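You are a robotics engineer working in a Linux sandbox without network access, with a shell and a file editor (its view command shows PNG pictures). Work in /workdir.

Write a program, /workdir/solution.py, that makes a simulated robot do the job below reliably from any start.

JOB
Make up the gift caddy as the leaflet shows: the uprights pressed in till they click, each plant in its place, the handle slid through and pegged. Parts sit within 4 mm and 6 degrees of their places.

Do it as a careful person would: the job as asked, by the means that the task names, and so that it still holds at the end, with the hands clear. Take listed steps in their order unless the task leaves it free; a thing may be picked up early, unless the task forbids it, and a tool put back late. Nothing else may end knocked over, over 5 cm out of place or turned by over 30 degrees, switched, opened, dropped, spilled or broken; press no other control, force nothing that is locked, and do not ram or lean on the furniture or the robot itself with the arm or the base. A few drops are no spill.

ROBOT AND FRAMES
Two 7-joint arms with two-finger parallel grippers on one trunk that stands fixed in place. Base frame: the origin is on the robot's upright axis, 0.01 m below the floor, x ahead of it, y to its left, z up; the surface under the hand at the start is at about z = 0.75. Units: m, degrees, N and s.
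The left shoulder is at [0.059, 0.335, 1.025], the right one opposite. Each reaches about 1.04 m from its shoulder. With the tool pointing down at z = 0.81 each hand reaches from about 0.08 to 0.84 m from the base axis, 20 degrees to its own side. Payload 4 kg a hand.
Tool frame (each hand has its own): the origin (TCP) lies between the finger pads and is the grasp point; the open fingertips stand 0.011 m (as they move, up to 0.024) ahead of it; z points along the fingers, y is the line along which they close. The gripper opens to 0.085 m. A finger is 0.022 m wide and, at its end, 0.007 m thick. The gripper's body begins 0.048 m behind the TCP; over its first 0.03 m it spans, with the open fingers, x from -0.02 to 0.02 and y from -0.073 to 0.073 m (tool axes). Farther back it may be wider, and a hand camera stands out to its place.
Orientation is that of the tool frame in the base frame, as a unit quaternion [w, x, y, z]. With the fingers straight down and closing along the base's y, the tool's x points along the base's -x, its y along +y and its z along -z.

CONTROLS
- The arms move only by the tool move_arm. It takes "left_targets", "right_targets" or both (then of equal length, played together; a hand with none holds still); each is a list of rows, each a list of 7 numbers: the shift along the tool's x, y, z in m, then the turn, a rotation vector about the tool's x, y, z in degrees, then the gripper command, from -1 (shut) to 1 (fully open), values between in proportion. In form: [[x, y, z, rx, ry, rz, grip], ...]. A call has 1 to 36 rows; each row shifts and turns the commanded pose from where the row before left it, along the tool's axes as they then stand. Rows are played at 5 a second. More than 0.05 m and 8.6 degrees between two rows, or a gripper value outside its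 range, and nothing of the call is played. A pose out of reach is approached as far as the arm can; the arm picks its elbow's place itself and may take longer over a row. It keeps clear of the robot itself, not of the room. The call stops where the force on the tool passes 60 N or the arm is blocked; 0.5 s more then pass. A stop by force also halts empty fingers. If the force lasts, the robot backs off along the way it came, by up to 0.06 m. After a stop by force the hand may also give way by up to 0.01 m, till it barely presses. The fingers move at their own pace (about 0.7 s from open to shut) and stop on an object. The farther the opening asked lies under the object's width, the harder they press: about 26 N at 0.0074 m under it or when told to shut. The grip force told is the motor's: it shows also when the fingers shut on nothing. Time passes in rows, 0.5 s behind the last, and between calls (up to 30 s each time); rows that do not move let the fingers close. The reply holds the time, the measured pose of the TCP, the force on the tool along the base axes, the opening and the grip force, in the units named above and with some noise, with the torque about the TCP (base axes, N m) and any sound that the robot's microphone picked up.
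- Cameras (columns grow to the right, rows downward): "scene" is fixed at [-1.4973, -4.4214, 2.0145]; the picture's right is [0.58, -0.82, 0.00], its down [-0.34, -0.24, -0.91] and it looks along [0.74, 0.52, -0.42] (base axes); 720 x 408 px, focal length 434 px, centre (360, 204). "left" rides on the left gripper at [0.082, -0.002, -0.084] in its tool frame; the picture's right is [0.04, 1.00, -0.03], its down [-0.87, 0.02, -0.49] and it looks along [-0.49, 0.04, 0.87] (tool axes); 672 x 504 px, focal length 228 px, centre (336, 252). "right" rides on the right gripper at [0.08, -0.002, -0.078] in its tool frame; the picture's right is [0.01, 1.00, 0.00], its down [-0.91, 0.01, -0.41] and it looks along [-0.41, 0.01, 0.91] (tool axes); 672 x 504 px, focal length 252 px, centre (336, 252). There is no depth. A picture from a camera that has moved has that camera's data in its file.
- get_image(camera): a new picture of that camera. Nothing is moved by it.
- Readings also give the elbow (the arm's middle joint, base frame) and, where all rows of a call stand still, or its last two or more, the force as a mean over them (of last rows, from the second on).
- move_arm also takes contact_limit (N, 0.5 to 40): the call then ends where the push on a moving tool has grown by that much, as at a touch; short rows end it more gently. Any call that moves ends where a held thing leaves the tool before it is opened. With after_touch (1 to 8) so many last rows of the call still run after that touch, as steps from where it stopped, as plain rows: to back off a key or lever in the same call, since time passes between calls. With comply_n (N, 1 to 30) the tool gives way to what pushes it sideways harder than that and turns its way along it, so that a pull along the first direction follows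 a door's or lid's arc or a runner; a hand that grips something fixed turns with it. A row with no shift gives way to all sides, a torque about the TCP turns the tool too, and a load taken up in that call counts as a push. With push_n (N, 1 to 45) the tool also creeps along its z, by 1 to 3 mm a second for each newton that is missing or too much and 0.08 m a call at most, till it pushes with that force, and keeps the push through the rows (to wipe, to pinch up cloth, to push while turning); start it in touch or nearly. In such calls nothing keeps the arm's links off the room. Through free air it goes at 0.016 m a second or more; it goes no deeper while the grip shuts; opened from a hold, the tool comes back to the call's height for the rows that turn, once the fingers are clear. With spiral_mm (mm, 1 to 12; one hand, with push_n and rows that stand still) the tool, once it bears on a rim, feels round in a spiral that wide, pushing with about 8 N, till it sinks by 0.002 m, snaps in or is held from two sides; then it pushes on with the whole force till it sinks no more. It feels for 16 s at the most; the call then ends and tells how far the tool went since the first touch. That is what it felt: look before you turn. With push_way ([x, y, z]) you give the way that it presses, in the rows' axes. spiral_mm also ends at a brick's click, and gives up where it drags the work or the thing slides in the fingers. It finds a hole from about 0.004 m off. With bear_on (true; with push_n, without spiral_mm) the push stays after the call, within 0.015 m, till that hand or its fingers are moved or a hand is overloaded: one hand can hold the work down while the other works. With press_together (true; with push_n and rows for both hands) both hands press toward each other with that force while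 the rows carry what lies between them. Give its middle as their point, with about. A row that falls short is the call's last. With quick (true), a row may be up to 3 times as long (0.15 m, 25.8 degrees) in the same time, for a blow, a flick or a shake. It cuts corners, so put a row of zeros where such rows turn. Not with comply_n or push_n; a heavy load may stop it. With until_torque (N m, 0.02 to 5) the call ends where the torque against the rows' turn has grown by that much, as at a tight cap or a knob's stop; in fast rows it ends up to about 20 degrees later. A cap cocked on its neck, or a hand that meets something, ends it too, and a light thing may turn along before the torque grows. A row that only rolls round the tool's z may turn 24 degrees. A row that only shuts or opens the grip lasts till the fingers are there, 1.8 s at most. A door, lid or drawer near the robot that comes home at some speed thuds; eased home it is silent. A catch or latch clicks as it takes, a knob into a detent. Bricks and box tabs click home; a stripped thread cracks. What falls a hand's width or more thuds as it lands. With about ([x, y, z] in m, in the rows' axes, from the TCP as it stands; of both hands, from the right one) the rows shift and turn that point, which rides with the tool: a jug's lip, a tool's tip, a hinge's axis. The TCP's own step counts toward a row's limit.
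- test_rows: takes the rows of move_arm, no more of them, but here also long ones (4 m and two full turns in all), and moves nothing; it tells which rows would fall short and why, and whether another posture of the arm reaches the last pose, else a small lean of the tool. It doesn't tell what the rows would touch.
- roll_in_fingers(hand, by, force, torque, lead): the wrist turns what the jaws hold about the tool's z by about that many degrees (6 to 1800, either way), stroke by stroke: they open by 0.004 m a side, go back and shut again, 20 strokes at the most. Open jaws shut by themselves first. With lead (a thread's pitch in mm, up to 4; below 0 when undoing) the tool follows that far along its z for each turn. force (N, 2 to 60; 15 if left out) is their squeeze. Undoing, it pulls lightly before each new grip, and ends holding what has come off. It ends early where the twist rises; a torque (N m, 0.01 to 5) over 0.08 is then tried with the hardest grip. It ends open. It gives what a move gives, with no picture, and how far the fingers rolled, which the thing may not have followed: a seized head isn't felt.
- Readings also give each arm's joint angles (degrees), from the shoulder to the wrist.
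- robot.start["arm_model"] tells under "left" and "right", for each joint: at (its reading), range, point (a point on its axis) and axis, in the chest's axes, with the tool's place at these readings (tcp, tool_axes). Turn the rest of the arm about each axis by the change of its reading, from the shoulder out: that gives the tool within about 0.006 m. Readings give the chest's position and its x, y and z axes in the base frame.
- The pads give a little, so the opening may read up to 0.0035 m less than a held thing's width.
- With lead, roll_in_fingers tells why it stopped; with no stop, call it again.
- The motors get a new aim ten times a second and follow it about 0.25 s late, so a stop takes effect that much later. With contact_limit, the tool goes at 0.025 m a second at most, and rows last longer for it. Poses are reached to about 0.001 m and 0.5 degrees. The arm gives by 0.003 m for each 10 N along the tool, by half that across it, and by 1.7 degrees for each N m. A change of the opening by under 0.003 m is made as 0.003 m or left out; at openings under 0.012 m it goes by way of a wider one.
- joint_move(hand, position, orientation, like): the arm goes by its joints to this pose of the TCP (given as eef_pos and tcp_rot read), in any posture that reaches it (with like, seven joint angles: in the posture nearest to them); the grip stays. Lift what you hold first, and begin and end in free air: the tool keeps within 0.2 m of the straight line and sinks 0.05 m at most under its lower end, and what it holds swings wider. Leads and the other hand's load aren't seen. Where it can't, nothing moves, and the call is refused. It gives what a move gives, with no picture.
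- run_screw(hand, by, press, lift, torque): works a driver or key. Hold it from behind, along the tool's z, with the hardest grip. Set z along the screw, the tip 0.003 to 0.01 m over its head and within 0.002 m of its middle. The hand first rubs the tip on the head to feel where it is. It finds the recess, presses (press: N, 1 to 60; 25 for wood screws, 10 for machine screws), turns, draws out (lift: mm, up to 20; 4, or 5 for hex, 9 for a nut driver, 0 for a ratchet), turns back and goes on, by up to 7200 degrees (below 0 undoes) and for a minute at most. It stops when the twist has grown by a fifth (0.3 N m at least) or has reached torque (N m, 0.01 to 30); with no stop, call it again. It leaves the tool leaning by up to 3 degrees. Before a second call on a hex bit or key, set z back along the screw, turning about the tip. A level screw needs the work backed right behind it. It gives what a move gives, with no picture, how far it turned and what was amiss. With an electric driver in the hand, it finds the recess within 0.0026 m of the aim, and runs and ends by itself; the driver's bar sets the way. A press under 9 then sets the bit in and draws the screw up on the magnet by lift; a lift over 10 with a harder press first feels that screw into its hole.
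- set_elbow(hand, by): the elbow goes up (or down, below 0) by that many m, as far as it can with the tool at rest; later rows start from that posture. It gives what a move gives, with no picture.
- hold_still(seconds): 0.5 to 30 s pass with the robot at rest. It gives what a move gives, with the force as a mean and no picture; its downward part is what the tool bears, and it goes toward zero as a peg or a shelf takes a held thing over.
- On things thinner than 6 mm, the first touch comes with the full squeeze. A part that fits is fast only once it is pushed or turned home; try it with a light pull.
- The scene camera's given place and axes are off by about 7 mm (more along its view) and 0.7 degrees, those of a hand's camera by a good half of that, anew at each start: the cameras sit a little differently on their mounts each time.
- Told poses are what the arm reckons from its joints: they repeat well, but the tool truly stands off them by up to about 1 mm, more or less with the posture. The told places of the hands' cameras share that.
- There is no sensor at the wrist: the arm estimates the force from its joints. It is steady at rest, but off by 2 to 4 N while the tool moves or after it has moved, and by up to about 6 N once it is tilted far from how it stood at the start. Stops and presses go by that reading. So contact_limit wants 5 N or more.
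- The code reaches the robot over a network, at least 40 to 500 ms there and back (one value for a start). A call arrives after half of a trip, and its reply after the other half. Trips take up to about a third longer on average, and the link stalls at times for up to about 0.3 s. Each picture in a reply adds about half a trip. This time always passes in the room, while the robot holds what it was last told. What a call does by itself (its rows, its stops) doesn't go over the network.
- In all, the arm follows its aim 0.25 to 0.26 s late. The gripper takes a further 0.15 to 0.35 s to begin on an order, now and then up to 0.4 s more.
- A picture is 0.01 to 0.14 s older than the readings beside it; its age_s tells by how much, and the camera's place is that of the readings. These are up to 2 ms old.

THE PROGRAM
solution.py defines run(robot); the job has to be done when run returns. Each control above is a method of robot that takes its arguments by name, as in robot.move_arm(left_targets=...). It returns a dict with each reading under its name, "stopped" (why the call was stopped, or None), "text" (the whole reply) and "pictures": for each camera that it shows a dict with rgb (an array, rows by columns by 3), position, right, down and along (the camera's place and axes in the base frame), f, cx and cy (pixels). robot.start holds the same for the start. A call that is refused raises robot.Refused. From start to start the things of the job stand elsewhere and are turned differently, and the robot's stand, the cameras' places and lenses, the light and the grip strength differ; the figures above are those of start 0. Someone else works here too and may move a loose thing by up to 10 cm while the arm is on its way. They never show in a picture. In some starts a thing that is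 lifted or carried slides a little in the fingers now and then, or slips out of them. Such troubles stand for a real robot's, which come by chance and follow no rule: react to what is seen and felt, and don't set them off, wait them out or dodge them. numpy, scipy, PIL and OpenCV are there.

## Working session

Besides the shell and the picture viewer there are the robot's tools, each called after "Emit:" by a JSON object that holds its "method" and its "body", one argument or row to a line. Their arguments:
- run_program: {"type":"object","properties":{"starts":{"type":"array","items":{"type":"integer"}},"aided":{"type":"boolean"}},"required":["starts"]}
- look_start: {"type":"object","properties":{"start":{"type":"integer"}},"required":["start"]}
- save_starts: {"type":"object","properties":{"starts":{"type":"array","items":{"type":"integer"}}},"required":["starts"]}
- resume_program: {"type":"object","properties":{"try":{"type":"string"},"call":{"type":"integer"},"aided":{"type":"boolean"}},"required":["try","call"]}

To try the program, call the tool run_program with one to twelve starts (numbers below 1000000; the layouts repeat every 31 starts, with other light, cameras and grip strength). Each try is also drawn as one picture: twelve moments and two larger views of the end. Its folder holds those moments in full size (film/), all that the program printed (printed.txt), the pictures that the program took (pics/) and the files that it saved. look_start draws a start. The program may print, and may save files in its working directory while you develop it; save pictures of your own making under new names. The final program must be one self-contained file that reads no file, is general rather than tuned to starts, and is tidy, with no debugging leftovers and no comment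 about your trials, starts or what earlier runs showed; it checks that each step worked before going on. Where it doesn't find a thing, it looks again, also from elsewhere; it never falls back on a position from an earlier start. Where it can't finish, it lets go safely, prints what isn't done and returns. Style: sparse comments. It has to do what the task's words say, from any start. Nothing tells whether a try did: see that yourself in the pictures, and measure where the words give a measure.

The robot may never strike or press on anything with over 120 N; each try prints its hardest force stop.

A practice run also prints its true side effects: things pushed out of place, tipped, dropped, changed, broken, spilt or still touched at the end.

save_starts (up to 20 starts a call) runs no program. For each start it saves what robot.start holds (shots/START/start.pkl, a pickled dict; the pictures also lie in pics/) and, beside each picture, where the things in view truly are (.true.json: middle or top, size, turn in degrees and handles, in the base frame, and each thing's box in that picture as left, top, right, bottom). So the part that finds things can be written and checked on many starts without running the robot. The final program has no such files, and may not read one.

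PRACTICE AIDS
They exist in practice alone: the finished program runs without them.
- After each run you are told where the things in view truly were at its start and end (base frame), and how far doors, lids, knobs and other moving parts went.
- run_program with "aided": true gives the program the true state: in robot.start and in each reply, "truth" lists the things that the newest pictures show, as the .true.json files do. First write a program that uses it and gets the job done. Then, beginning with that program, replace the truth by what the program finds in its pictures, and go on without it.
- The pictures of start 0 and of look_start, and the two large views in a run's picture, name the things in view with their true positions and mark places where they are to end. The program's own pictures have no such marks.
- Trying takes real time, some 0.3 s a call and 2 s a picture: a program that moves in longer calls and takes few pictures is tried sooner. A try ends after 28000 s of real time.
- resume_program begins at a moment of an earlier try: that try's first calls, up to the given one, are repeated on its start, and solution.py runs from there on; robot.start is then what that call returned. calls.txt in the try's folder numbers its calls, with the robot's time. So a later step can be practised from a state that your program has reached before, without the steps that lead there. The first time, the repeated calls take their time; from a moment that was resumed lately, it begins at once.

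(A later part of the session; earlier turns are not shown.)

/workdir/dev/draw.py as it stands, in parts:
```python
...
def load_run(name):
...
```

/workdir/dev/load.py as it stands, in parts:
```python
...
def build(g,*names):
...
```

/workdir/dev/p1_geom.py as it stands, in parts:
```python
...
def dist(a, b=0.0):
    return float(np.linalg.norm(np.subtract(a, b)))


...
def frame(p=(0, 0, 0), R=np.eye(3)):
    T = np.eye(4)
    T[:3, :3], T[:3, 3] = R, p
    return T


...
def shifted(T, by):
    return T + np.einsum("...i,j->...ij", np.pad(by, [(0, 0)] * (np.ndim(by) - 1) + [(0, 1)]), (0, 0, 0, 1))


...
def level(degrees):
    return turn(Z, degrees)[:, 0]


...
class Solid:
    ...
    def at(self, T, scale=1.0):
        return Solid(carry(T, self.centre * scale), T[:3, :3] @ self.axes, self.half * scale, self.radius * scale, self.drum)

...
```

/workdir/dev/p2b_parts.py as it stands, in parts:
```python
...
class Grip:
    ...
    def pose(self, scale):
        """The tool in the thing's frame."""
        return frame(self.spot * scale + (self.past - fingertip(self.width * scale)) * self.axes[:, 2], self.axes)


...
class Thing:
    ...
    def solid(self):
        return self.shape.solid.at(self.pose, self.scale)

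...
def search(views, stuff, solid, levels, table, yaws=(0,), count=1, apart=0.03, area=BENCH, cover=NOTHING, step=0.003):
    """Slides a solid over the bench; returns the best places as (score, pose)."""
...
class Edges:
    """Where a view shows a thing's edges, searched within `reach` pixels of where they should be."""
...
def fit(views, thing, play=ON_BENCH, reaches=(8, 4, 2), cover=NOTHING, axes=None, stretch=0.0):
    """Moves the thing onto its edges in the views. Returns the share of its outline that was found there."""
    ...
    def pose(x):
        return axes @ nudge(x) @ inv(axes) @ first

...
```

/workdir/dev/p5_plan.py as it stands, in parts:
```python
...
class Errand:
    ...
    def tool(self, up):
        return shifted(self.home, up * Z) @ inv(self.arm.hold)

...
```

```bash
cd /workdir; grep -v "poise\|refit\|found" runs/023_start5/log.txt | cut -c1-150 | head -150
```

```text
44 87 PLAN right upright [621.5 -405.5] w12 lean 0 short 0 worth 6.6 seat [113.3 0.0 5.5]
53 137 grip 12.9 12.82 23.5
58 143 in hand upright q0.89 d [-0.1 -0.6 0.2] [-0.2 -0.2 0.1] err [-0.3 -0.1 0.4] tilt 0
63 152 down True 1.961 [-0.5 -1.4 1.6]
71 161 check upright q1.00 d [-0.1 0.6 1.9] [-0.1 -0.0 0.1] err [1.4 0.1 1.0] tilt 0
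71 161 off [0.6 0.1 1.9]
75 168 push 15 None [-1.4 -0.7 15.7] [] [0.4 1.7 1.7]
76 170  * move_arm None snap [(0.0, 14.3)]
76 170 push 25 None [-5.6 -3.1 25.1] ['snap'] [-0.5 1.0 0.7]
79 173 check upright q0.96 d [-0.0 -0.4 -0.9] [0.2 -0.0 0.1] err [1.1 -0.5 1.2] tilt 0
79 173 off [0.2 0.1 1.0]
79 173 PLAN right upright [579.9 -462.1] w12 lean 0 short 0 worth 6.8 seat [-113.3 0.0 5.5]
87 186 grip 12.9 12.82 23.6
92 192 in hand upright q0.86 d [1.0 0.3 -1.3] [0.2 -0.9 0.1] err [-0.6 -0.5 -1.2] tilt 1
97 201 down True -0.02976 [-0.7 0.7 1.7]
102 206 check upright q0.81 d [-0.3 -0.0 3.3] [0.0 -0.0 -0.1] err [1.6 -1.1 2.0] tilt 0
102 206 off [-0.1 0.3 3.3]
105 209 check upright q1.00 d [-0.0 0.2 0.2] [0.0 -0.0 0.0] err [1.6 -0.7 2.3] tilt 0
105 209 off [0.1 0.4 3.5]
109 216 push 15 None [-0.4 -0.5 15.2] [] [0.2 0.9 -1.6]
110 218  * move_arm None snap [(0.0, 14.4)]
110 218 push 25 None [-4.4 -1.4 26.5] ['snap'] [0.6 0.6 -2.7]
113 222 check upright q0.91 d [0.5 0.1 -1.8] [-0.1 0.1 -0.1] err [1.1 -0.5 1.4] tilt 0
113 222 off [0.3 -0.2 1.7]
113 222 PLAN right white heather [555.4 19.3] w53 lean -12 short 0 worth 6.4 seat [-68.0 44.0 6.0]
126 245 grip 56.1 56.6 18.8
136 263 down True -1.775 [-1.8 -0.2 0.8]
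141 270 check white heather 0.9683 1
141 270 PLAN left purple heather [668.2 136.6] w53 lean 0 short 0 worth 6.6 seat [68.0 44.0 6.0]
155 296 grip 55.8 56.6 18.3
166 314 down True 10.8 [-0.1 0.1 0.9]
171 320 check purple heather 1 1
171 320 PLAN right red cyclamen [396.6 75.9] w53 lean 0 short 0 worth 6.6 seat [0.0 44.0 6.0]
188 352 grip 52.7 56.6 18
199 370 down True -1.314 [-0.3 -0.7 1.1]
204 376 check red cyclamen 0.8401 1
204 376 PLAN right white heather [685.1 215.4] w53 lean 36 short 0 worth 5.8 seat [68.0 -44.0 6.0]
219 404 grip 52.7 56.6 23.4
229 422 watch left [56.6 117.5 50.2]
229 422 in hand white heather q0.82 d [-4.1 -0.4 1.6] [-1.2 1.3 1.3] err [0.1 1.7 0.3] tilt 1
229 422 miss [3.3 1.0] 153.1
233 430 down True 1.893 [0.0 -0.9 1.3]
238 437 check white heather 0.6903 1
238 437 PLAN right purple heather [492.6 191.7] w53 lean -12 short 0 worth 6.2 seat [-68.0 -44.0 6.0]
255 465 grip 53 56.6 18.4
266 487 down True -0.26 [-1.3 0.1 1.3]
271 492 check purple heather 1 1
271 492 PLAN right red cyclamen [498.5 81.1] w53 lean 0 short 0 worth 6.4 seat [0.0 -44.0 6.0]
284 511 grip 58.5 56.6 23.6
296 530 down True -0.6803 [-0.8 0.6 1.8]
301 536 check red cyclamen 0.8742 1
301 536 PLAN left handle [401.9 -133.5] w16 lean -12 short 0 worth 5.4 seat [0.0 0.0 165.5]
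311 564 grip 17.3 17.09 24
321 585 watch right [-111.4 9.4 83.9]
325 593 watch right [-7.6 -8.7 139.1]
325 593 post upright q0.73 d [0.1 0.5 0.3] [-0.0 -0.0 -0.1] err [0.6 0.8 0.9] tilt 0
325 593 in hand handle q0.94 d [0.7 2.0 1.1] [0.2 -0.3 -0.0] err [0.6 0.6 1.0] tilt 0
325 593 tip [-0.1 0.0 -0.1] [-0.2 0.3 0.2]
331 601 in False -1.019 [-0.1 -0.7 -0.9]
332 601 post upright q1.00 d [-0.5 -0.9 -0.1] [0.0 -0.0 -0.0] err [0.5 -0.2 0.8] tilt 0
332 601 in hand handle q0.85 d [-0.1 -1.4 -0.2] [-0.0 0.0 0.1] err [0.9 -0.7 0.7] tilt 0
332 601 pushed [-0.1 -1.1 -0.1] -1.381
338 620 watch right [-112.9 65.3 50.3]
342 626 watch right [-18.2 46.6 131.2]
342 626 post upright q0.65 d [-0.7 0.4 -0.5] [0.0 -0.0 -0.0] err [0.5 0.4 0.7] tilt 0
342 626 in hand handle q0.92 d [0.3 0.8 -0.4] [0.1 0.2 0.1] err [0.3 0.1 0.7] tilt 0
342 626 tip [-0.6 0.0 1.4] [-0.4 0.0 -0.2]
348 635 in False -1.68 [-0.7 -0.9 -0.3]
349 635 post upright q0.97 d [0.0 -0.3 -0.0] [-0.0 -0.0 -0.0] err [0.4 0.2 0.7] tilt 0
349 635 in hand handle q0.98 d [-0.1 -0.3 0.7] [-0.5 -0.0 0.0] err [0.1 0.6 1.0] tilt 0
349 635 pushed [-0.1 -0.3 -0.0] -1.728
355 643 check handle q0.81 d [1.0 -0.4 -0.2] [-0.2 0.1 0.0] err [0.2 -1.1 0.6] tilt 0
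355 643 off [-0.9 -0.2 -0.1]
355 643 PLAN right peg [456.4 -614.7] w16 lean 0 short 3 worth 6.0 seat [133.0 0.0 148.8]
365 664 grip 16.7 17.09 23.4
371 675 travel no free way
371 675 travel no free way
377 705 watch left [-97.6 55.5 84.3]
377 705 mark handle q0.92 d [0.0 0.1 0.1] [0.0 -0.0 -0.0] err [0.1 -0.9 0.3] tilt 0
377 705 in hand peg q0.69 d [-0.1 -0.9 -0.6] [-1.6 0.2 -0.0] err [0.0 0.0 -1.7] tilt 1
377 705 miss [0.4 1.6] 59.17
385 712 mark handle q0.93 d [-0.4 0.5 0.2] [0.0 -0.1 -0.0] err [-0.3 -0.5 0.6] tilt 0
385 712 in hand peg q0.58 d [-0.1 0.1 0.4] [-0.2 0.0 -0.0] err [-0.3 0.3 -1.1] tilt 1
385 712 miss [0.5 0.1] 34.44
390 720 down False 2.807 [-1.2 0.0 0.0]
410 755 push 8 None [1.1 -1.0 7.3] [] [0.1 0.3 0.4]
413 759 PLAN right peg [407.7 -661.4] w16 lean 0 short 3 worth 6.2 seat [-133.0 0.0 148.8]
421 778 grip 16.7 17.09 23.8
431 797 watch left [-82.6 116.7 108.1]
431 797 mark handle q0.91 d [0.3 -0.2 -2.1] [0.1 -0.1 -0.1] err [-0.3 0.2 -1.6] tilt 0
431 797 in hand peg q0.75 d [0.3 1.0 0.9] [1.1 -0.1 -0.0] err [-0.2 -0.5 0.3] tilt 1
431 797 miss [-0.6 0.6] 63.54
439 804 mark handle q0.87 d [0.3 0.3 0.4] [0.1 -0.1 -0.2] err [0.0 0.6 -1.5] tilt 0
439 804 in hand peg q0.70 d [0.1 0.0 -0.2] [-0.8 0.1 0.0] err [0.4 -0.6 0.1] tilt 2
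439 804 miss [-0.2 0.8] 34.58
446 810 mark handle q0.87 d [0.3 0.0 0.1] [0.0 -0.1 0.1] err [0.4 0.8 -1.5] tilt 0
446 810 in hand peg q0.78 d [0.1 0.4 -0.4] [0.1 0.0 -0.0] err [0.7 -0.2 0.3] tilt 0
446 810 miss [0.6 0.2] 33.89
453 816 mark handle q0.88 d [-0.1 -0.1 0.3] [0.1 -0.1 -0.1] err [0.2 0.6 -1.3] tilt 0
453 816 in hand peg q0.82 d [-0.0 -0.3 -0.1] [-0.1 0.0 -0.0] err [0.5 -0.6 -0.1] tilt 1
453 816 miss [-0.3 0.7] 34.51
455 820 down False 2.636 [0.9 0.1 0.1]
470 844 push 8 None [-2.7 -1.2 7.1] [] [0.5 -0.4 0.2]
516 937 check upright q0.83 d [0.6 0.2 0.6] [0.0 0.1 0.6] err [0.6 -0.5 0.0] tilt 0
516 937 off [0.6 0.0 1.8]
516 937 check upright q0.86 d [0.9 0.3 -0.3] [-0.2 -0.0 -0.0] err [0.7 -0.3 -0.6] tilt 0
516 937 off [0.2 -0.4 1.0]
516 937 check white heather 0.9429 4.846
516 937 check red cyclamen 0.8711 3.889
516 937 check purple heather 0.9966 7.419
516 937 check purple heather 0.9932 4.549
516 937 check red cyclamen 0.9773 2.611
516 937 check white heather 0.9854 5.222
516 937 check handle q0.85 d [-0.4 0.5 1.2] [0.1 -0.5 0.5] err [0.5 -0.1 -0.0] tilt 0
516 937 off [0.3 -0.1 0.1]
516 937 check peg q0.72 d [0.6 -0.4 -1.7] [0.2 -0.4 0.0] err [0.5 -0.8 -1.2] tilt 0
516 937 off [-0.9 0.3 -2.4]
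516 937 check peg q0.83 d [-0.4 0.1 -1.7] [-0.4 -0.5 -0.0] err [0.7 -0.6 -1.7] tilt 0
516 937 off [-0.7 0.5 -2.9]
517 958 END cpu 103.6 11111111111
```

```bash
cd /workdir; ls runs/023_start5 runs/023_start5/film | head -40; ls runs/*.png 2>/dev/null | tail -3
```

```text
runs/023_start5:
calls.txt
film
film.png
log.txt
pics
printed.txt
solution.py
views.pkl

runs/023_start5/film:
00_0s.png
01_40s.png
02_69s.png
03_136s.png
04_170s.png
05_243s.png
06_307s.png
07_427s.png
08_532s.png
09_731s.png
10_858s.png
11_958s.png
```

View /workdir/runs/023_start5/film.png

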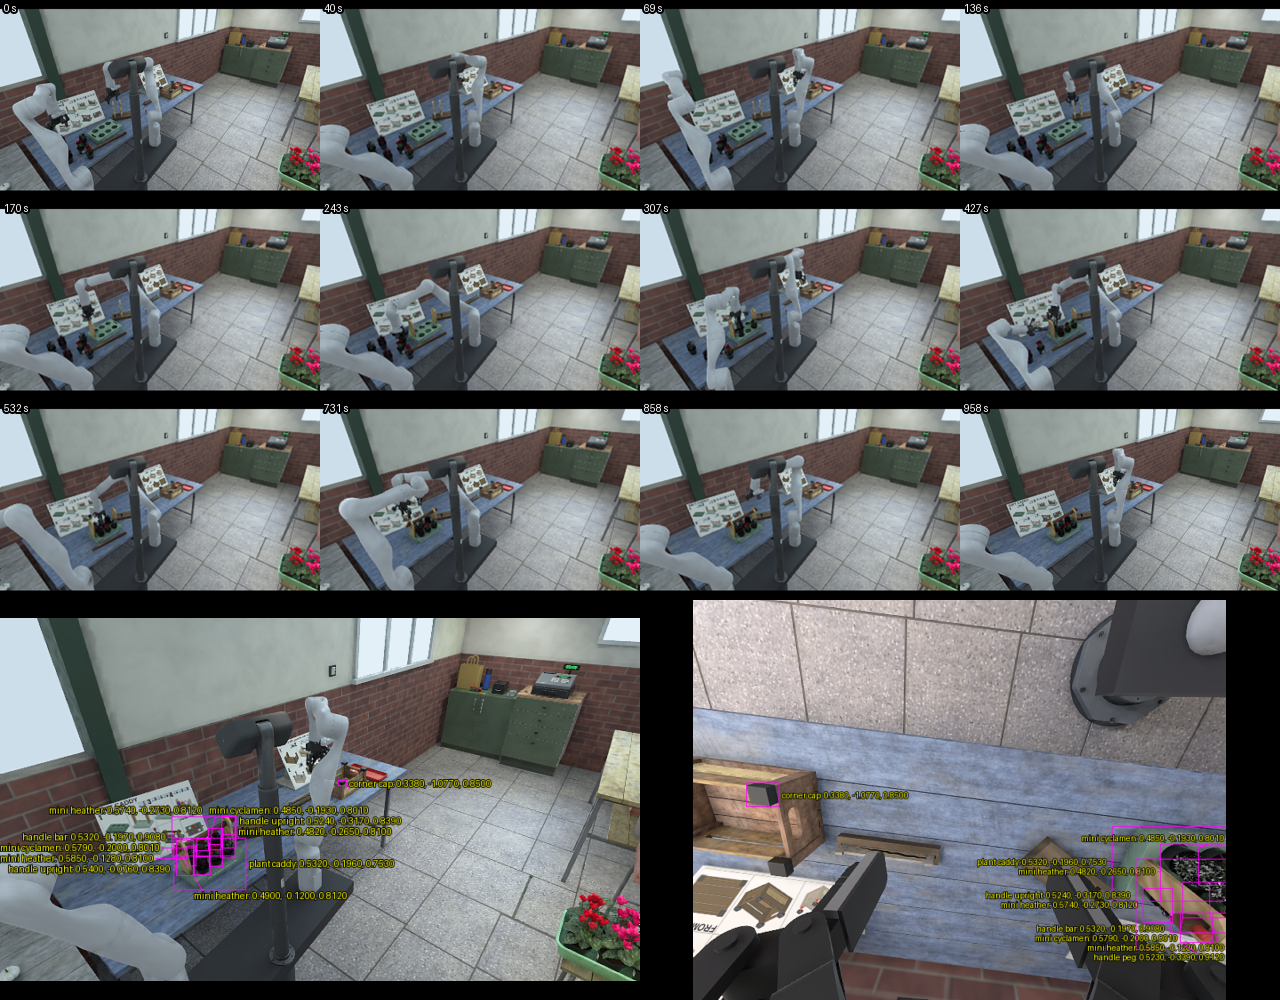

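```bash
cd /workdir; cat dev/e10.py; head -40 runs/022_start1/log.txt | cut -c1-220; grep grip runs/023_start{4,8,13}/log.txt | cut -d: -f2 | tr '\n' ';'
```

```text
def run(robot):
    job=Job(robot); S=job.scene; _D['rig']=job.rig
    for arm in job.arms: arm.shift((1.1-arm.pose[2,3])*Z)
    job.survey(); L,R=job.arms; job.park(R)
    rng=np.random.default_rng(int(S.table*1e5))
    def tr(p):
        T=[t for t in job.rig.reply['truth'] if 'mini' in t['name']]
        return min(T,key=lambda t:dist(t['centre'][:2],p[:2])) if T else None
    n=0
    for rep in range(4):
      for plant in [t for t in S.loose if t.shape in PLANTS]:
        mode=['bed','shut','bedshut'][(n+rep)%3]; n+=1
        lean=rng.choice([0,12,-12,24,-24,36,-36]); g=next(g for g in plant.shape.grips if g.lean==lean)
        poses=plant.pose@np.array(plant.shape.turns)@g.pose(plant.scale)
        way,style,q,worth=stances(L,np.stack([shifted(poses,0.15*Z),poses],1),pick_opening(g,plant.scale),S.obstacles(plant)+STAND)
        if not len(way): continue
        k=rng.integers(min(len(way),40)); goal=poses[way[k]]
        try: job.travel(L,shifted(goal,0.15*Z),q[k])
        except Trouble: continue
        L.grip(pick_opening(g,plant.scale)); L.snap(); t0=tr(plant.pose[:3,3])
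        if not t0 or t0['tilt']>5: continue
        d=np.r_[t0['centre'][:2]-plant.pose[:2,3],0]; plant.pose=shifted(plant.pose,d); goal=shifted(goal,d)
        L.line(goal,0.02); W=[]
        def w(): W.append(L.width*1000)
        def snug():
            for _ in range(6):
                if L.squeeze>11 and L.width-L.opening>0.0035: break
                L.grip(min(L.width,L.opening+0.003)-0.0062 if L.squeeze>11 else L.opening-0.0055)
        if mode=='bed': L.grip(g.width*plant.scale); snug()
        else: L.grip(0.0)
        w(); F=0
        if 'bed' in mode:
            for _ in range(2):
                L.shift(-0.003*Z,0.002,loaded=True); F=max(F,L.force[2]); L.shift(0.003*Z,loaded=True)
                if mode=='bed': snug()
                w()
        t1=tr(plant.pose[:3,3]); h=L.aim; why=L.shift(0.03*Z,0.008); w()
        for _ in range(3):
            why=why or L.play([shifted(h,0.03*Z+0.012*np.array(v))@frame(R=turn(Z,a)) for v,a in (((1,0,0),4),((0,1,1),0),((-1,0,0),-4),((0,-1,1),0),((0,0,0),0))]*3); w()
        t2=tr(plant.pose[:3,3])
        note('T',mode,plant.shape.name,lean,np.array(W),'F',F,'tilt',t1['tilt'],t2['tilt'],'slip',30-(t2['centre'][2]-t1['centre'][2])*1000,'turn',t0.get('yaw'),t2.get('yaw'),'LOST' if why else '')
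        if not why: L.line(h,0.008)
        L.grip(pick_opening(g,plant.scale)); L.shift(0.15*Z,0.025)
    print('ok')
60 137 T bed purple heather 12 [51.5 51.5 51.5 51.5 51.5 51.5 51.5] F 7.6 tilt 0 1 slip -1 turn -22 -20 
72 165 T shut purple heather -24 [46.5 46.5 46.5 46.5 46.5] F 0 tilt 4 4 slip 8.527e-14 turn -16 -18 
90 201 T bed red cyclamen 12 [53.6 53.6 53.6 53.6 53.6 53.6 53.6] F 6.7 tilt 0 0 slip 1 turn 125 125 
102 226 T shut red cyclamen -24 [50.8 48.1 46.0 46.0 46.0] F 0 tilt 1 14 slip 27 turn 52 54 
119 257 T bedshut white heather 12 [46.0 46.0 46.0 46.0 46.0 46.0 46.0] F 4.9 tilt 0 0 slip 1 turn -165 -167 
132 288  * move_arm stopped in row 7 (left hand): the held thing left the tool; the commanded pose is now the measured one None
132 288 T shut purple heather -36 [46.5 46.5 46.5 46.5 32.9] F 0 tilt 0 83 slip 70 turn -20 -43 LOST
147 317 T bedshut purple heather -36 [48.8 48.8 48.8 48.8 48.8 48.8 48.8] F 3.6 tilt 0 0 slip 8.527e-14 turn -18 -18 
164 346 T bed white heather -36 [52.4 52.4 52.4 52.4 52.4 52.4 52.4] F 3.5 tilt 0 1 slip 1 turn -145 -145 
177 379 T shut red cyclamen 0 [48.3 48.3 48.3 48.3 48.3] F 0 tilt 2 2 slip 8.527e-14 turn 125 126 
193 413 T bedshut red cyclamen 12 [44.4 44.9 44.9 44.9 44.9 44.9 44.9] F 10.4 tilt 0 1 slip 1 turn 51 47 
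211 444 T bed white heather 24 [46.0 46.0 46.0 46.0 46.0 45.3 45.3] F 6.2 tilt 0 4 slip 3 turn -167 -176 
232 492 T bed purple heather 36 [51.5 51.5 51.5 51.5 51.5 51.5 51.5] F 5.7 tilt 0 0 slip -1 turn -18 -19 
245 521  * move_arm stopped in row 3 (left hand): the held thing left the tool; the commanded pose is now the measured one None
245 521 T shut white heather -24 [53.1 53.1 53.1 52.9 0.0] F 0 tilt 0 1 slip 30 turn -145 -135 LOST
261 553 T bedshut red cyclamen -36 [46.0 46.0 46.0 46.0 46.0 46.0 45.3] F 7.4 tilt 2 4 slip 1 turn 126 134 
279 591 T bed red cyclamen -12 [53.6 53.6 53.6 53.6 53.6 53.6 53.6] F 5.9 tilt 0 1 slip 1 turn 47 46 
291 625  * move_arm stopped in row 13 (left hand): the held thing left the tool; the commanded pose is now the measured one None
291 625 T shut white heather -24 [52.9 52.9 52.9 52.9 39.1] F 0 tilt 0 15 slip 26 turn -174 153 LOST
311 664 T bedshut white heather -24 [52.4 52.4 52.4 52.4 52.4 52.4 52.4] F 7.6 tilt 0 0 slip 2 turn -132 -132 
331 704 T bed red cyclamen 0 [47.1 47.1 47.1 47.1 47.1 47.1 47.1] F 7.4 tilt 1 1 slip 1 turn 137 140 
343 736 T shut red cyclamen 0 [53.6 53.6 53.1 52.4 52.4] F 0 tilt 0 3 slip 8.527e-14 turn 47 48 
358 763  * move_arm stopped in row 7 (left hand): the held thing left the tool; the commanded pose is now the measured one None
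358 763 T bedshut white heather 24 [53.6 53.6 53.6 53.6 53.6 0.0 0.0] F 4.5 tilt 0 83 slip 68 turn 152 -121 LOST
53 127 grip 55.3 55.23 32;87 180 grip 12 11.84 32.1;128 240 grip 49.2 52.27 24.4;160 294 grip 52.8 52.27 18.1;190 335 grip 48.1 52.27 28.3;221 387 grip 49.2 52.27 25.1;286 531 grip 45.6 52.27 17.7;318 580 grip 48.1 52.27 28.9;389 724 grip 49.6 52.27 25.4;53 156 grip 12 12.12 29.5;85 217 grip 12 12.12 30.1;160 358 grip 50.1 53.53 15.4;190 422 grip 50.7 53.53 16.5;220 477 grip 51.3 53.53 17;253 547 grip 53.1 53.53 17;284 612 grip 55.2 53.53 21.7;321 687 grip 48.9 53.53 15.8;347 734 grip 15.9 16.16 29.4;401 855 grip 15.6 16.16 30.1;447 944 grip 15.6 16.16 30.1;52 137 grip 12.6 12.21 23.8;100 214 grip 12.6 12.21 23.4;140 285 grip 48.1 53.93 16.7;171 340 grip 49.6 53.93 22.9;200 386 grip 54.4 53.93 16;230 433 grip 46.6 53.93 18.4;260 495 grip 53.3 53.93 15;291 550 grip 48.5 53.93 17.5;324 614 grip 16.3 16.28 23.6;381 731 grip 16.3 16.28 24.2;395 751 grip 16.3 16.28 23.9;409 776 grip 15.9 16.28 23.6;662 1212 grip 16.3 16.28 23.6;677 1238 grip 15.9 16.28 23.5;
```

```bash
cd /workdir; head -c 1500 runs/023_start4/calls.txt; echo; sed -n 118,135p runs/023_start4/calls.txt | cut -c1-400; cat runs/023_start4/printed.txt | head -20
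```

```text
1 1.3 s move_arm
2 2.6 s move_arm
3 5.8 s joint_move
4 9.2 s joint_move
5 10.0 s move_arm
6 10.0 s get_image
7 13.0 s joint_move
8 13.8 s move_arm
9 13.8 s get_image
10 17.2 s joint_move
11 17.9 s move_arm
12 18.0 s get_image
13 23.0 s joint_move
14 23.8 s move_arm
15 23.9 s get_image
16 25.9 s joint_move
17 26.7 s move_arm
18 26.8 s get_image
19 31.6 s joint_move
20 32.3 s move_arm
21 32.4 s get_image
22 36.5 s joint_move
23 37.3 s move_arm
24 37.4 s get_image
25 39.8 s joint_move
26 45.3 s joint_move
27 53.2 s joint_move
28 54.0 s move_arm
29 54.1 s get_image
30 59.3 s joint_move
31 60.1 s move_arm
32 60.1 s get_image
33 64.5 s joint_move
34 65.2 s move_arm
35 65.3 s get_image
36 70.4 s joint_move
37 71.1 s move_arm
38 71.2 s get_image
39 75.2 s joint_move
40 75.9 s move_arm
41 76.0 s get_image
42 79.9 s joint_move
43 80.7 s move_arm
44 80.8 s get_image
45 112.3 s joint_move
46 118.1 s joint_move
47 118.9 s move_arm
48 118.9 s get_image
49 120.1 s move_arm
50 120.8 s move_arm
51 120.9 s get_image
52 124.8 s move_arm
53 126.7 s move_arm
54 128.0 s move_arm
55 129.2 s move_arm
56 134.4 s joint_move
57 135.2 s move_arm
58 135.2 s get_image
59 136.6 s move_arm
60 137.6 s move_arm
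61 138.6 s move_arm
62 139.5 s move_arm
63 143.2 s move_arm
64 144.6 s move_arm
65 145.5 s move_arm
66 147.1 s move_arm
67 148.2 s move_arm
68 148.3 s get_image
69 149.6 s joint_move
70 150.4 s move_arm
71 150.4 s get_image
72 152.6 s move_arm
73 153.8 s move_arm
74 155.3 s move_arm
75 157.2 s move_arm
118 228.4 s move_arm
119 229.2 s move_arm
120 229.3 s get_image
121 233.0 s move_arm
122 234.5 s move_arm
123 235.9 s move_arm
124 236.9 s move_arm
125 237.8 s move_arm
126 238.6 s move_arm
127 239.6 s move_arm
128 240.4 s move_arm
129 241.8 s move_arm
130 243.2 s move_arm
131 245.0 s joint_move
132 247.0 s joint_move
133 247.7 s move_arm
134 247.8 s get_image
135 249.5 s move_arm
Setback: the red cyclamen slipped out of the fingers
Setback: no red cyclamen within reach
Setback: no red cyclamen within reach
Setback: no red cyclamen within reach
Setback: no red cyclamen within reach
Setback: no red cyclamen within reach
```

```bash
cd /workdir/dev; cat load.py; cat > t_plant.py <<'E'
from load import *
build(globals(),'p1_geom','p2_vision','p2b_parts','p3_arm','p4_scene','p5_plan','p6_job','draw')
def f(a): return '['+' '.join('%.1f'%x for x in a)+']'
rng=np.random.default_rng(0)
for run in sys.argv[1:]:
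    R=load_run(run)
    for n,v in R.items():
        S=v.scene
        if not S.caddy or v.held: continue
        P=[t for t in S.loose if t.shape in PLANTS and dist(t.pose[:2,3],v.tool[:2,3])<.02 and v.tool[2,3]<S.table+.3]
        if not P: continue
        p=P[0]; T=min((t for t in v.d['truth'] if 'mini' in t['name']),key=lambda t:dist(t['centre'][:2],p.pose[:2,3]))
        cover=S.cover(p); c=p.pose[:2,3]; t0=time.time()
        (sc,pose),=search([v],'plant',p.shape.solid.at(frame(),S.scale),[0.003,0.05,0.1],S.table,area=(c-.08,c+.08),cover=cover,step=.002)
        q=copy(p); q.pose=pose; ql=fit([v],q,(5,5,.1,.03,.03,0),(6,4,2),cover)
        out=[]
        for d in (0,.005,.01,.02,.03):
            w=copy(p); w.pose=shifted(p.pose,d*level(rng.uniform(0,360))); qq=fit([v],w,(5,5,.1,.03,.03,0),(8,4,2),cover); out.append('%.2f/%.0f'%(qq,dist(w.pose[:2,3],T['centre'][:2])*1000))
        print(n,p.shape.name[:5],'h%.0f'%((v.tool[2,3]-S.table)*1000),f((c-T['centre'][:2])*1000),'%.2f'%sc,f((pose[:2,3]-T['centre'][:2])*1000),'%.2f'%ql,f((q.pose[:2,3]-T['centre'][:2])*1000),Edges(v,p,2,cover).expected,*out)
E
python t_plant.py 023_start5 023_start4 023_start13
```

```text
import pickle,sys,time,os
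def src(*names):
    return '\n'.join(open(f'/workdir/dev/{n}.py').read() for n in names)
def build(g,*names):
    code=src(*names); open('/tmp/built_%d.py'%os.getpid(),'w').write(code)
    exec(compile(code,'/tmp/built_%d.py'%os.getpid(),'exec'),g)
    g['np'].set_printoptions(precision=4,suppress=True,linewidth=200)
    def load(k,calibrated=True):
        np=g['np']; d=pickle.load(open(f'/workdir/data/{k}.pkl','rb'))
        corr={h:np.eye(4) for h in ('left','right')}; z=None
        if calibrated: corr,z=pickle.load(open(f'/workdir/data/cal{k}.pkl','rb'))
        L={h:g['Lens']() for h in corr}
        for h in corr: L[h].correction=corr[h]
        V=[g['View'](L[v['hand']],v['picture'],v['told'],v['tool'],g['Solid'](*v['blind'].values())) for v in d['views']]
        for v,w in zip(V,d['views']): v.hand=w['hand']
        if calibrated: g['balance'](V,z)
        T={}
        for t in d['truth']:
            if 'size' in t and not any(np.linalg.norm(np.subtract(t['centre'],u['centre']))<0.005 for u in T.get(t['name'],[])): T.setdefault(t['name'],[]).append(t)
        return V,T,z
    g['load']=load
ALL=[31]+list(range(1,20))
116 white h250 [2.4 0.3] 0.55 [0.4 2.3] 0.78 [2.9 3.3] 18 0.65/6 0.52/9 0.63/11 0.47/22 0.60/30
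119 white h175 [2.4 0.3] 0.55 [4.4 -3.7] 0.48 [1.2 -2.3] 52 0.65/1 0.65/1 0.46/9 0.38/17 0.55/33
145 purpl h255 [2.2 0.6] 0.60 [2.2 0.6] 1.00 [1.4 2.2] 15 0.93/3 0.93/3 0.93/3 0.40/20 0.00/29
148 purpl h181 [2.2 0.6] 0.54 [0.2 2.6] 0.73 [-3.6 6.5] 26 0.30/4 0.58/7 0.73/8 0.55/17 0.41/29
177 red c h232 [1.6 -0.1] 0.52 [3.6 1.9] 0.50 [6.5 2.8] 12 0.60/7 0.50/7 0.60/5 0.00/21 0.37/28
180 red c h158 [1.6 -0.1] 0.51 [-56.4 -58.1] 0.29 [-57.4 -60.0] 31 0.85/0 0.57/4 0.43/5 0.55/22 0.39/28
208 white h250 [2.1 -0.6] 0.56 [2.1 -0.6] 0.00 [2.1 -0.6] 0 0.00/2 0.00/3 0.00/11 0.00/20 0.00/28
211 white h175 [2.1 -0.6] 0.50 [0.1 1.4] 0.00 [0.1 1.4] 0 0.00/2 0.00/3 0.00/12 0.00/22 0.00/28
244 purpl h255 [0.6 -0.3] 0.62 [2.6 -0.3] 0.65 [6.3 -1.3] 18 0.30/6 0.41/8 0.56/4 0.67/20 0.89/29
247 purpl h181 [0.6 -0.3] 0.56 [6.6 -0.3] 0.50 [4.6 -0.3] 52 0.58/0 0.48/1 0.47/6 0.60/18 0.54/30
274 red c h232 [1.5 0.1] 0.58 [1.5 0.1] 1.00 [0.0 -2.2] 12 1.00/2 1.00/2 0.72/6 0.50/20 0.00/29
277 red c h158 [1.5 0.1] 0.53 [1.5 0.1] 0.71 [0.4 -0.4] 31 0.69/1 0.40/2 0.47/9 0.00/20 0.53/28
117 purpl h248 [-0.7 1.3] 0.57 [-0.7 -0.7] 0.53 [0.1 -1.3] 49 0.53/1 0.33/2 0.40/9 0.57/22 0.48/30
120 purpl h173 [-0.7 1.3] 0.56 [-0.7 -0.7] 0.73 [-0.5 1.2] 55 0.71/1 0.71/1 0.44/7 0.35/23 0.56/31
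150 white h243 [0.4 2.3] 0.58 [2.4 0.3] 0.47 [-0.4 -0.3] 46 0.35/2 0.52/6 0.64/2 0.60/13 0.33/31
153 white h168 [0.4 2.3] 0.55 [0.4 0.3] 0.60 [-0.5 -0.2] 52 0.58/1 0.58/1 0.44/11 0.62/17 0.43/32
179 red c h227 [-0.2 2.5] 0.65 [-2.2 2.5] 0.00 [-2.2 2.5] 9 0.78/1 0.00/6 0.89/11 0.83/17 0.00/32
182 red c h152 [-0.2 2.5] 0.59 [-2.2 0.5] 0.74 [-1.4 -3.1] 15 0.87/3 1.00/3 0.80/5 0.00/22 0.57/28
210 red c h227 [0.9 2.6] 0.66 [-3.1 0.6] 0.00 [-3.1 0.6] 0 0.00/3 0.00/6 0.00/11 0.00/19 0.00/31
213 red c h152 [0.9 2.6] 0.61 [-1.1 0.6] 0.00 [-1.1 0.6] 0 0.00/3 0.00/8 0.00/11 0.00/19 0.00/28
275 white h243 [-0.4 2.1] 0.46 [-2.4 4.1] 0.54 [-0.6 -1.7] 17 0.62/2 0.52/6 0.00/8 0.00/19 0.47/34
278 white h168 [-0.4 2.1] 0.54 [3.6 -9.9] 0.22 [2.4 -9.0] 58 0.64/1 0.60/1 0.31/7 0.13/19 0.40/27
307 purpl h248 [0.7 2.7] 0.66 [-1.3 4.7] 0.93 [-1.3 3.6] 15 0.93/4 1.00/4 0.93/4 0.33/20 0.00/27
310 purpl h173 [0.7 2.7] 0.62 [0.7 2.7] 0.59 [-3.7 6.3] 27 0.59/7 0.26/6 0.67/9 0.00/18 0.42/29
378 purpl h249 [0.0 0.7] 0.60 [-2.0 -1.3] 0.94 [-1.6 -3.2] 18 0.94/4 0.89/3 0.73/11 0.75/21 0.00/31
381 purpl h174 [0.0 0.7] 0.55 [0.0 -1.3] 0.33 [-1.1 -1.5] 47 0.39/2 0.41/2 0.69/10 0.75/22 0.43/31
129 purpl h251 [-0.5 0.0] 0.62 [-0.5 0.0] 0.77 [2.4 2.8] 21 0.79/4 0.80/4 0.62/6 0.50/20 0.44/30
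132 purpl h176 [-0.5 0.0] 0.54 [1.5 0.0] 0.78 [-0.9 -0.2] 49 0.78/1 0.80/1 0.51/5 0.58/17 0.25/30
160 red c h229 [-2.3 -0.0] 0.46 [7.7 2.0] 0.47 [7.9 -1.0] 18 0.75/8 0.76/8 0.53/9 0.00/19 0.38/36
163 red c h155 [-2.3 -0.0] 0.48 [3.7 -2.0] 0.71 [3.7 -0.5] 52 0.73/0 0.65/4 0.43/8 0.33/20 0.21/30
190 white h246 [-0.6 0.3] 0.50 [1.4 0.3] 0.65 [-0.3 -0.7] 52 0.71/1 0.69/1 0.61/5 0.44/14 0.60/31
193 white h171 [-0.6 0.3] 0.51 [1.4 6.3] 0.58 [-1.3 5.1] 52 0.52/0 0.44/5 0.31/6 0.33/19 0.20/30
219 purpl h251 [-0.6 -0.2] 0.72 [-0.6 -2.2] 0.00 [-0.6 -2.2] 0 0.00/1 0.00/5 0.00/11 0.00/19 0.00/30
222 purpl h177 [-0.6 -0.2] 0.65 [-0.6 -2.2] 0.00 [-0.6 -2.2] 0 0.00/1 0.00/5 0.00/10 0.00/20 0.47/31
250 red c h229 [-1.3 -0.5] 0.48 [-3.3 1.5] 0.52 [-3.8 3.0] 52 0.29/7 0.56/8 0.39/7 0.21/16 0.37/27
253 red c h154 [-1.3 -0.5] 0.49 [4.7 3.5] 0.44 [3.8 4.3] 52 0.63/1 0.35/4 0.44/13 0.40/22 0.27/29
280 white h245 [-0.2 0.7] 0.37 [-2.2 8.7] 0.48 [-2.1 6.2] 52 0.56/6 0.46/6 0.44/8 0.51/17 0.33/31
283 white h170 [-0.2 0.7] 0.37 [-0.2 2.7] 0.40 [-0.5 0.4] 52 0.38/1 0.48/4 0.25/9 0.23/20 0.19/27
```

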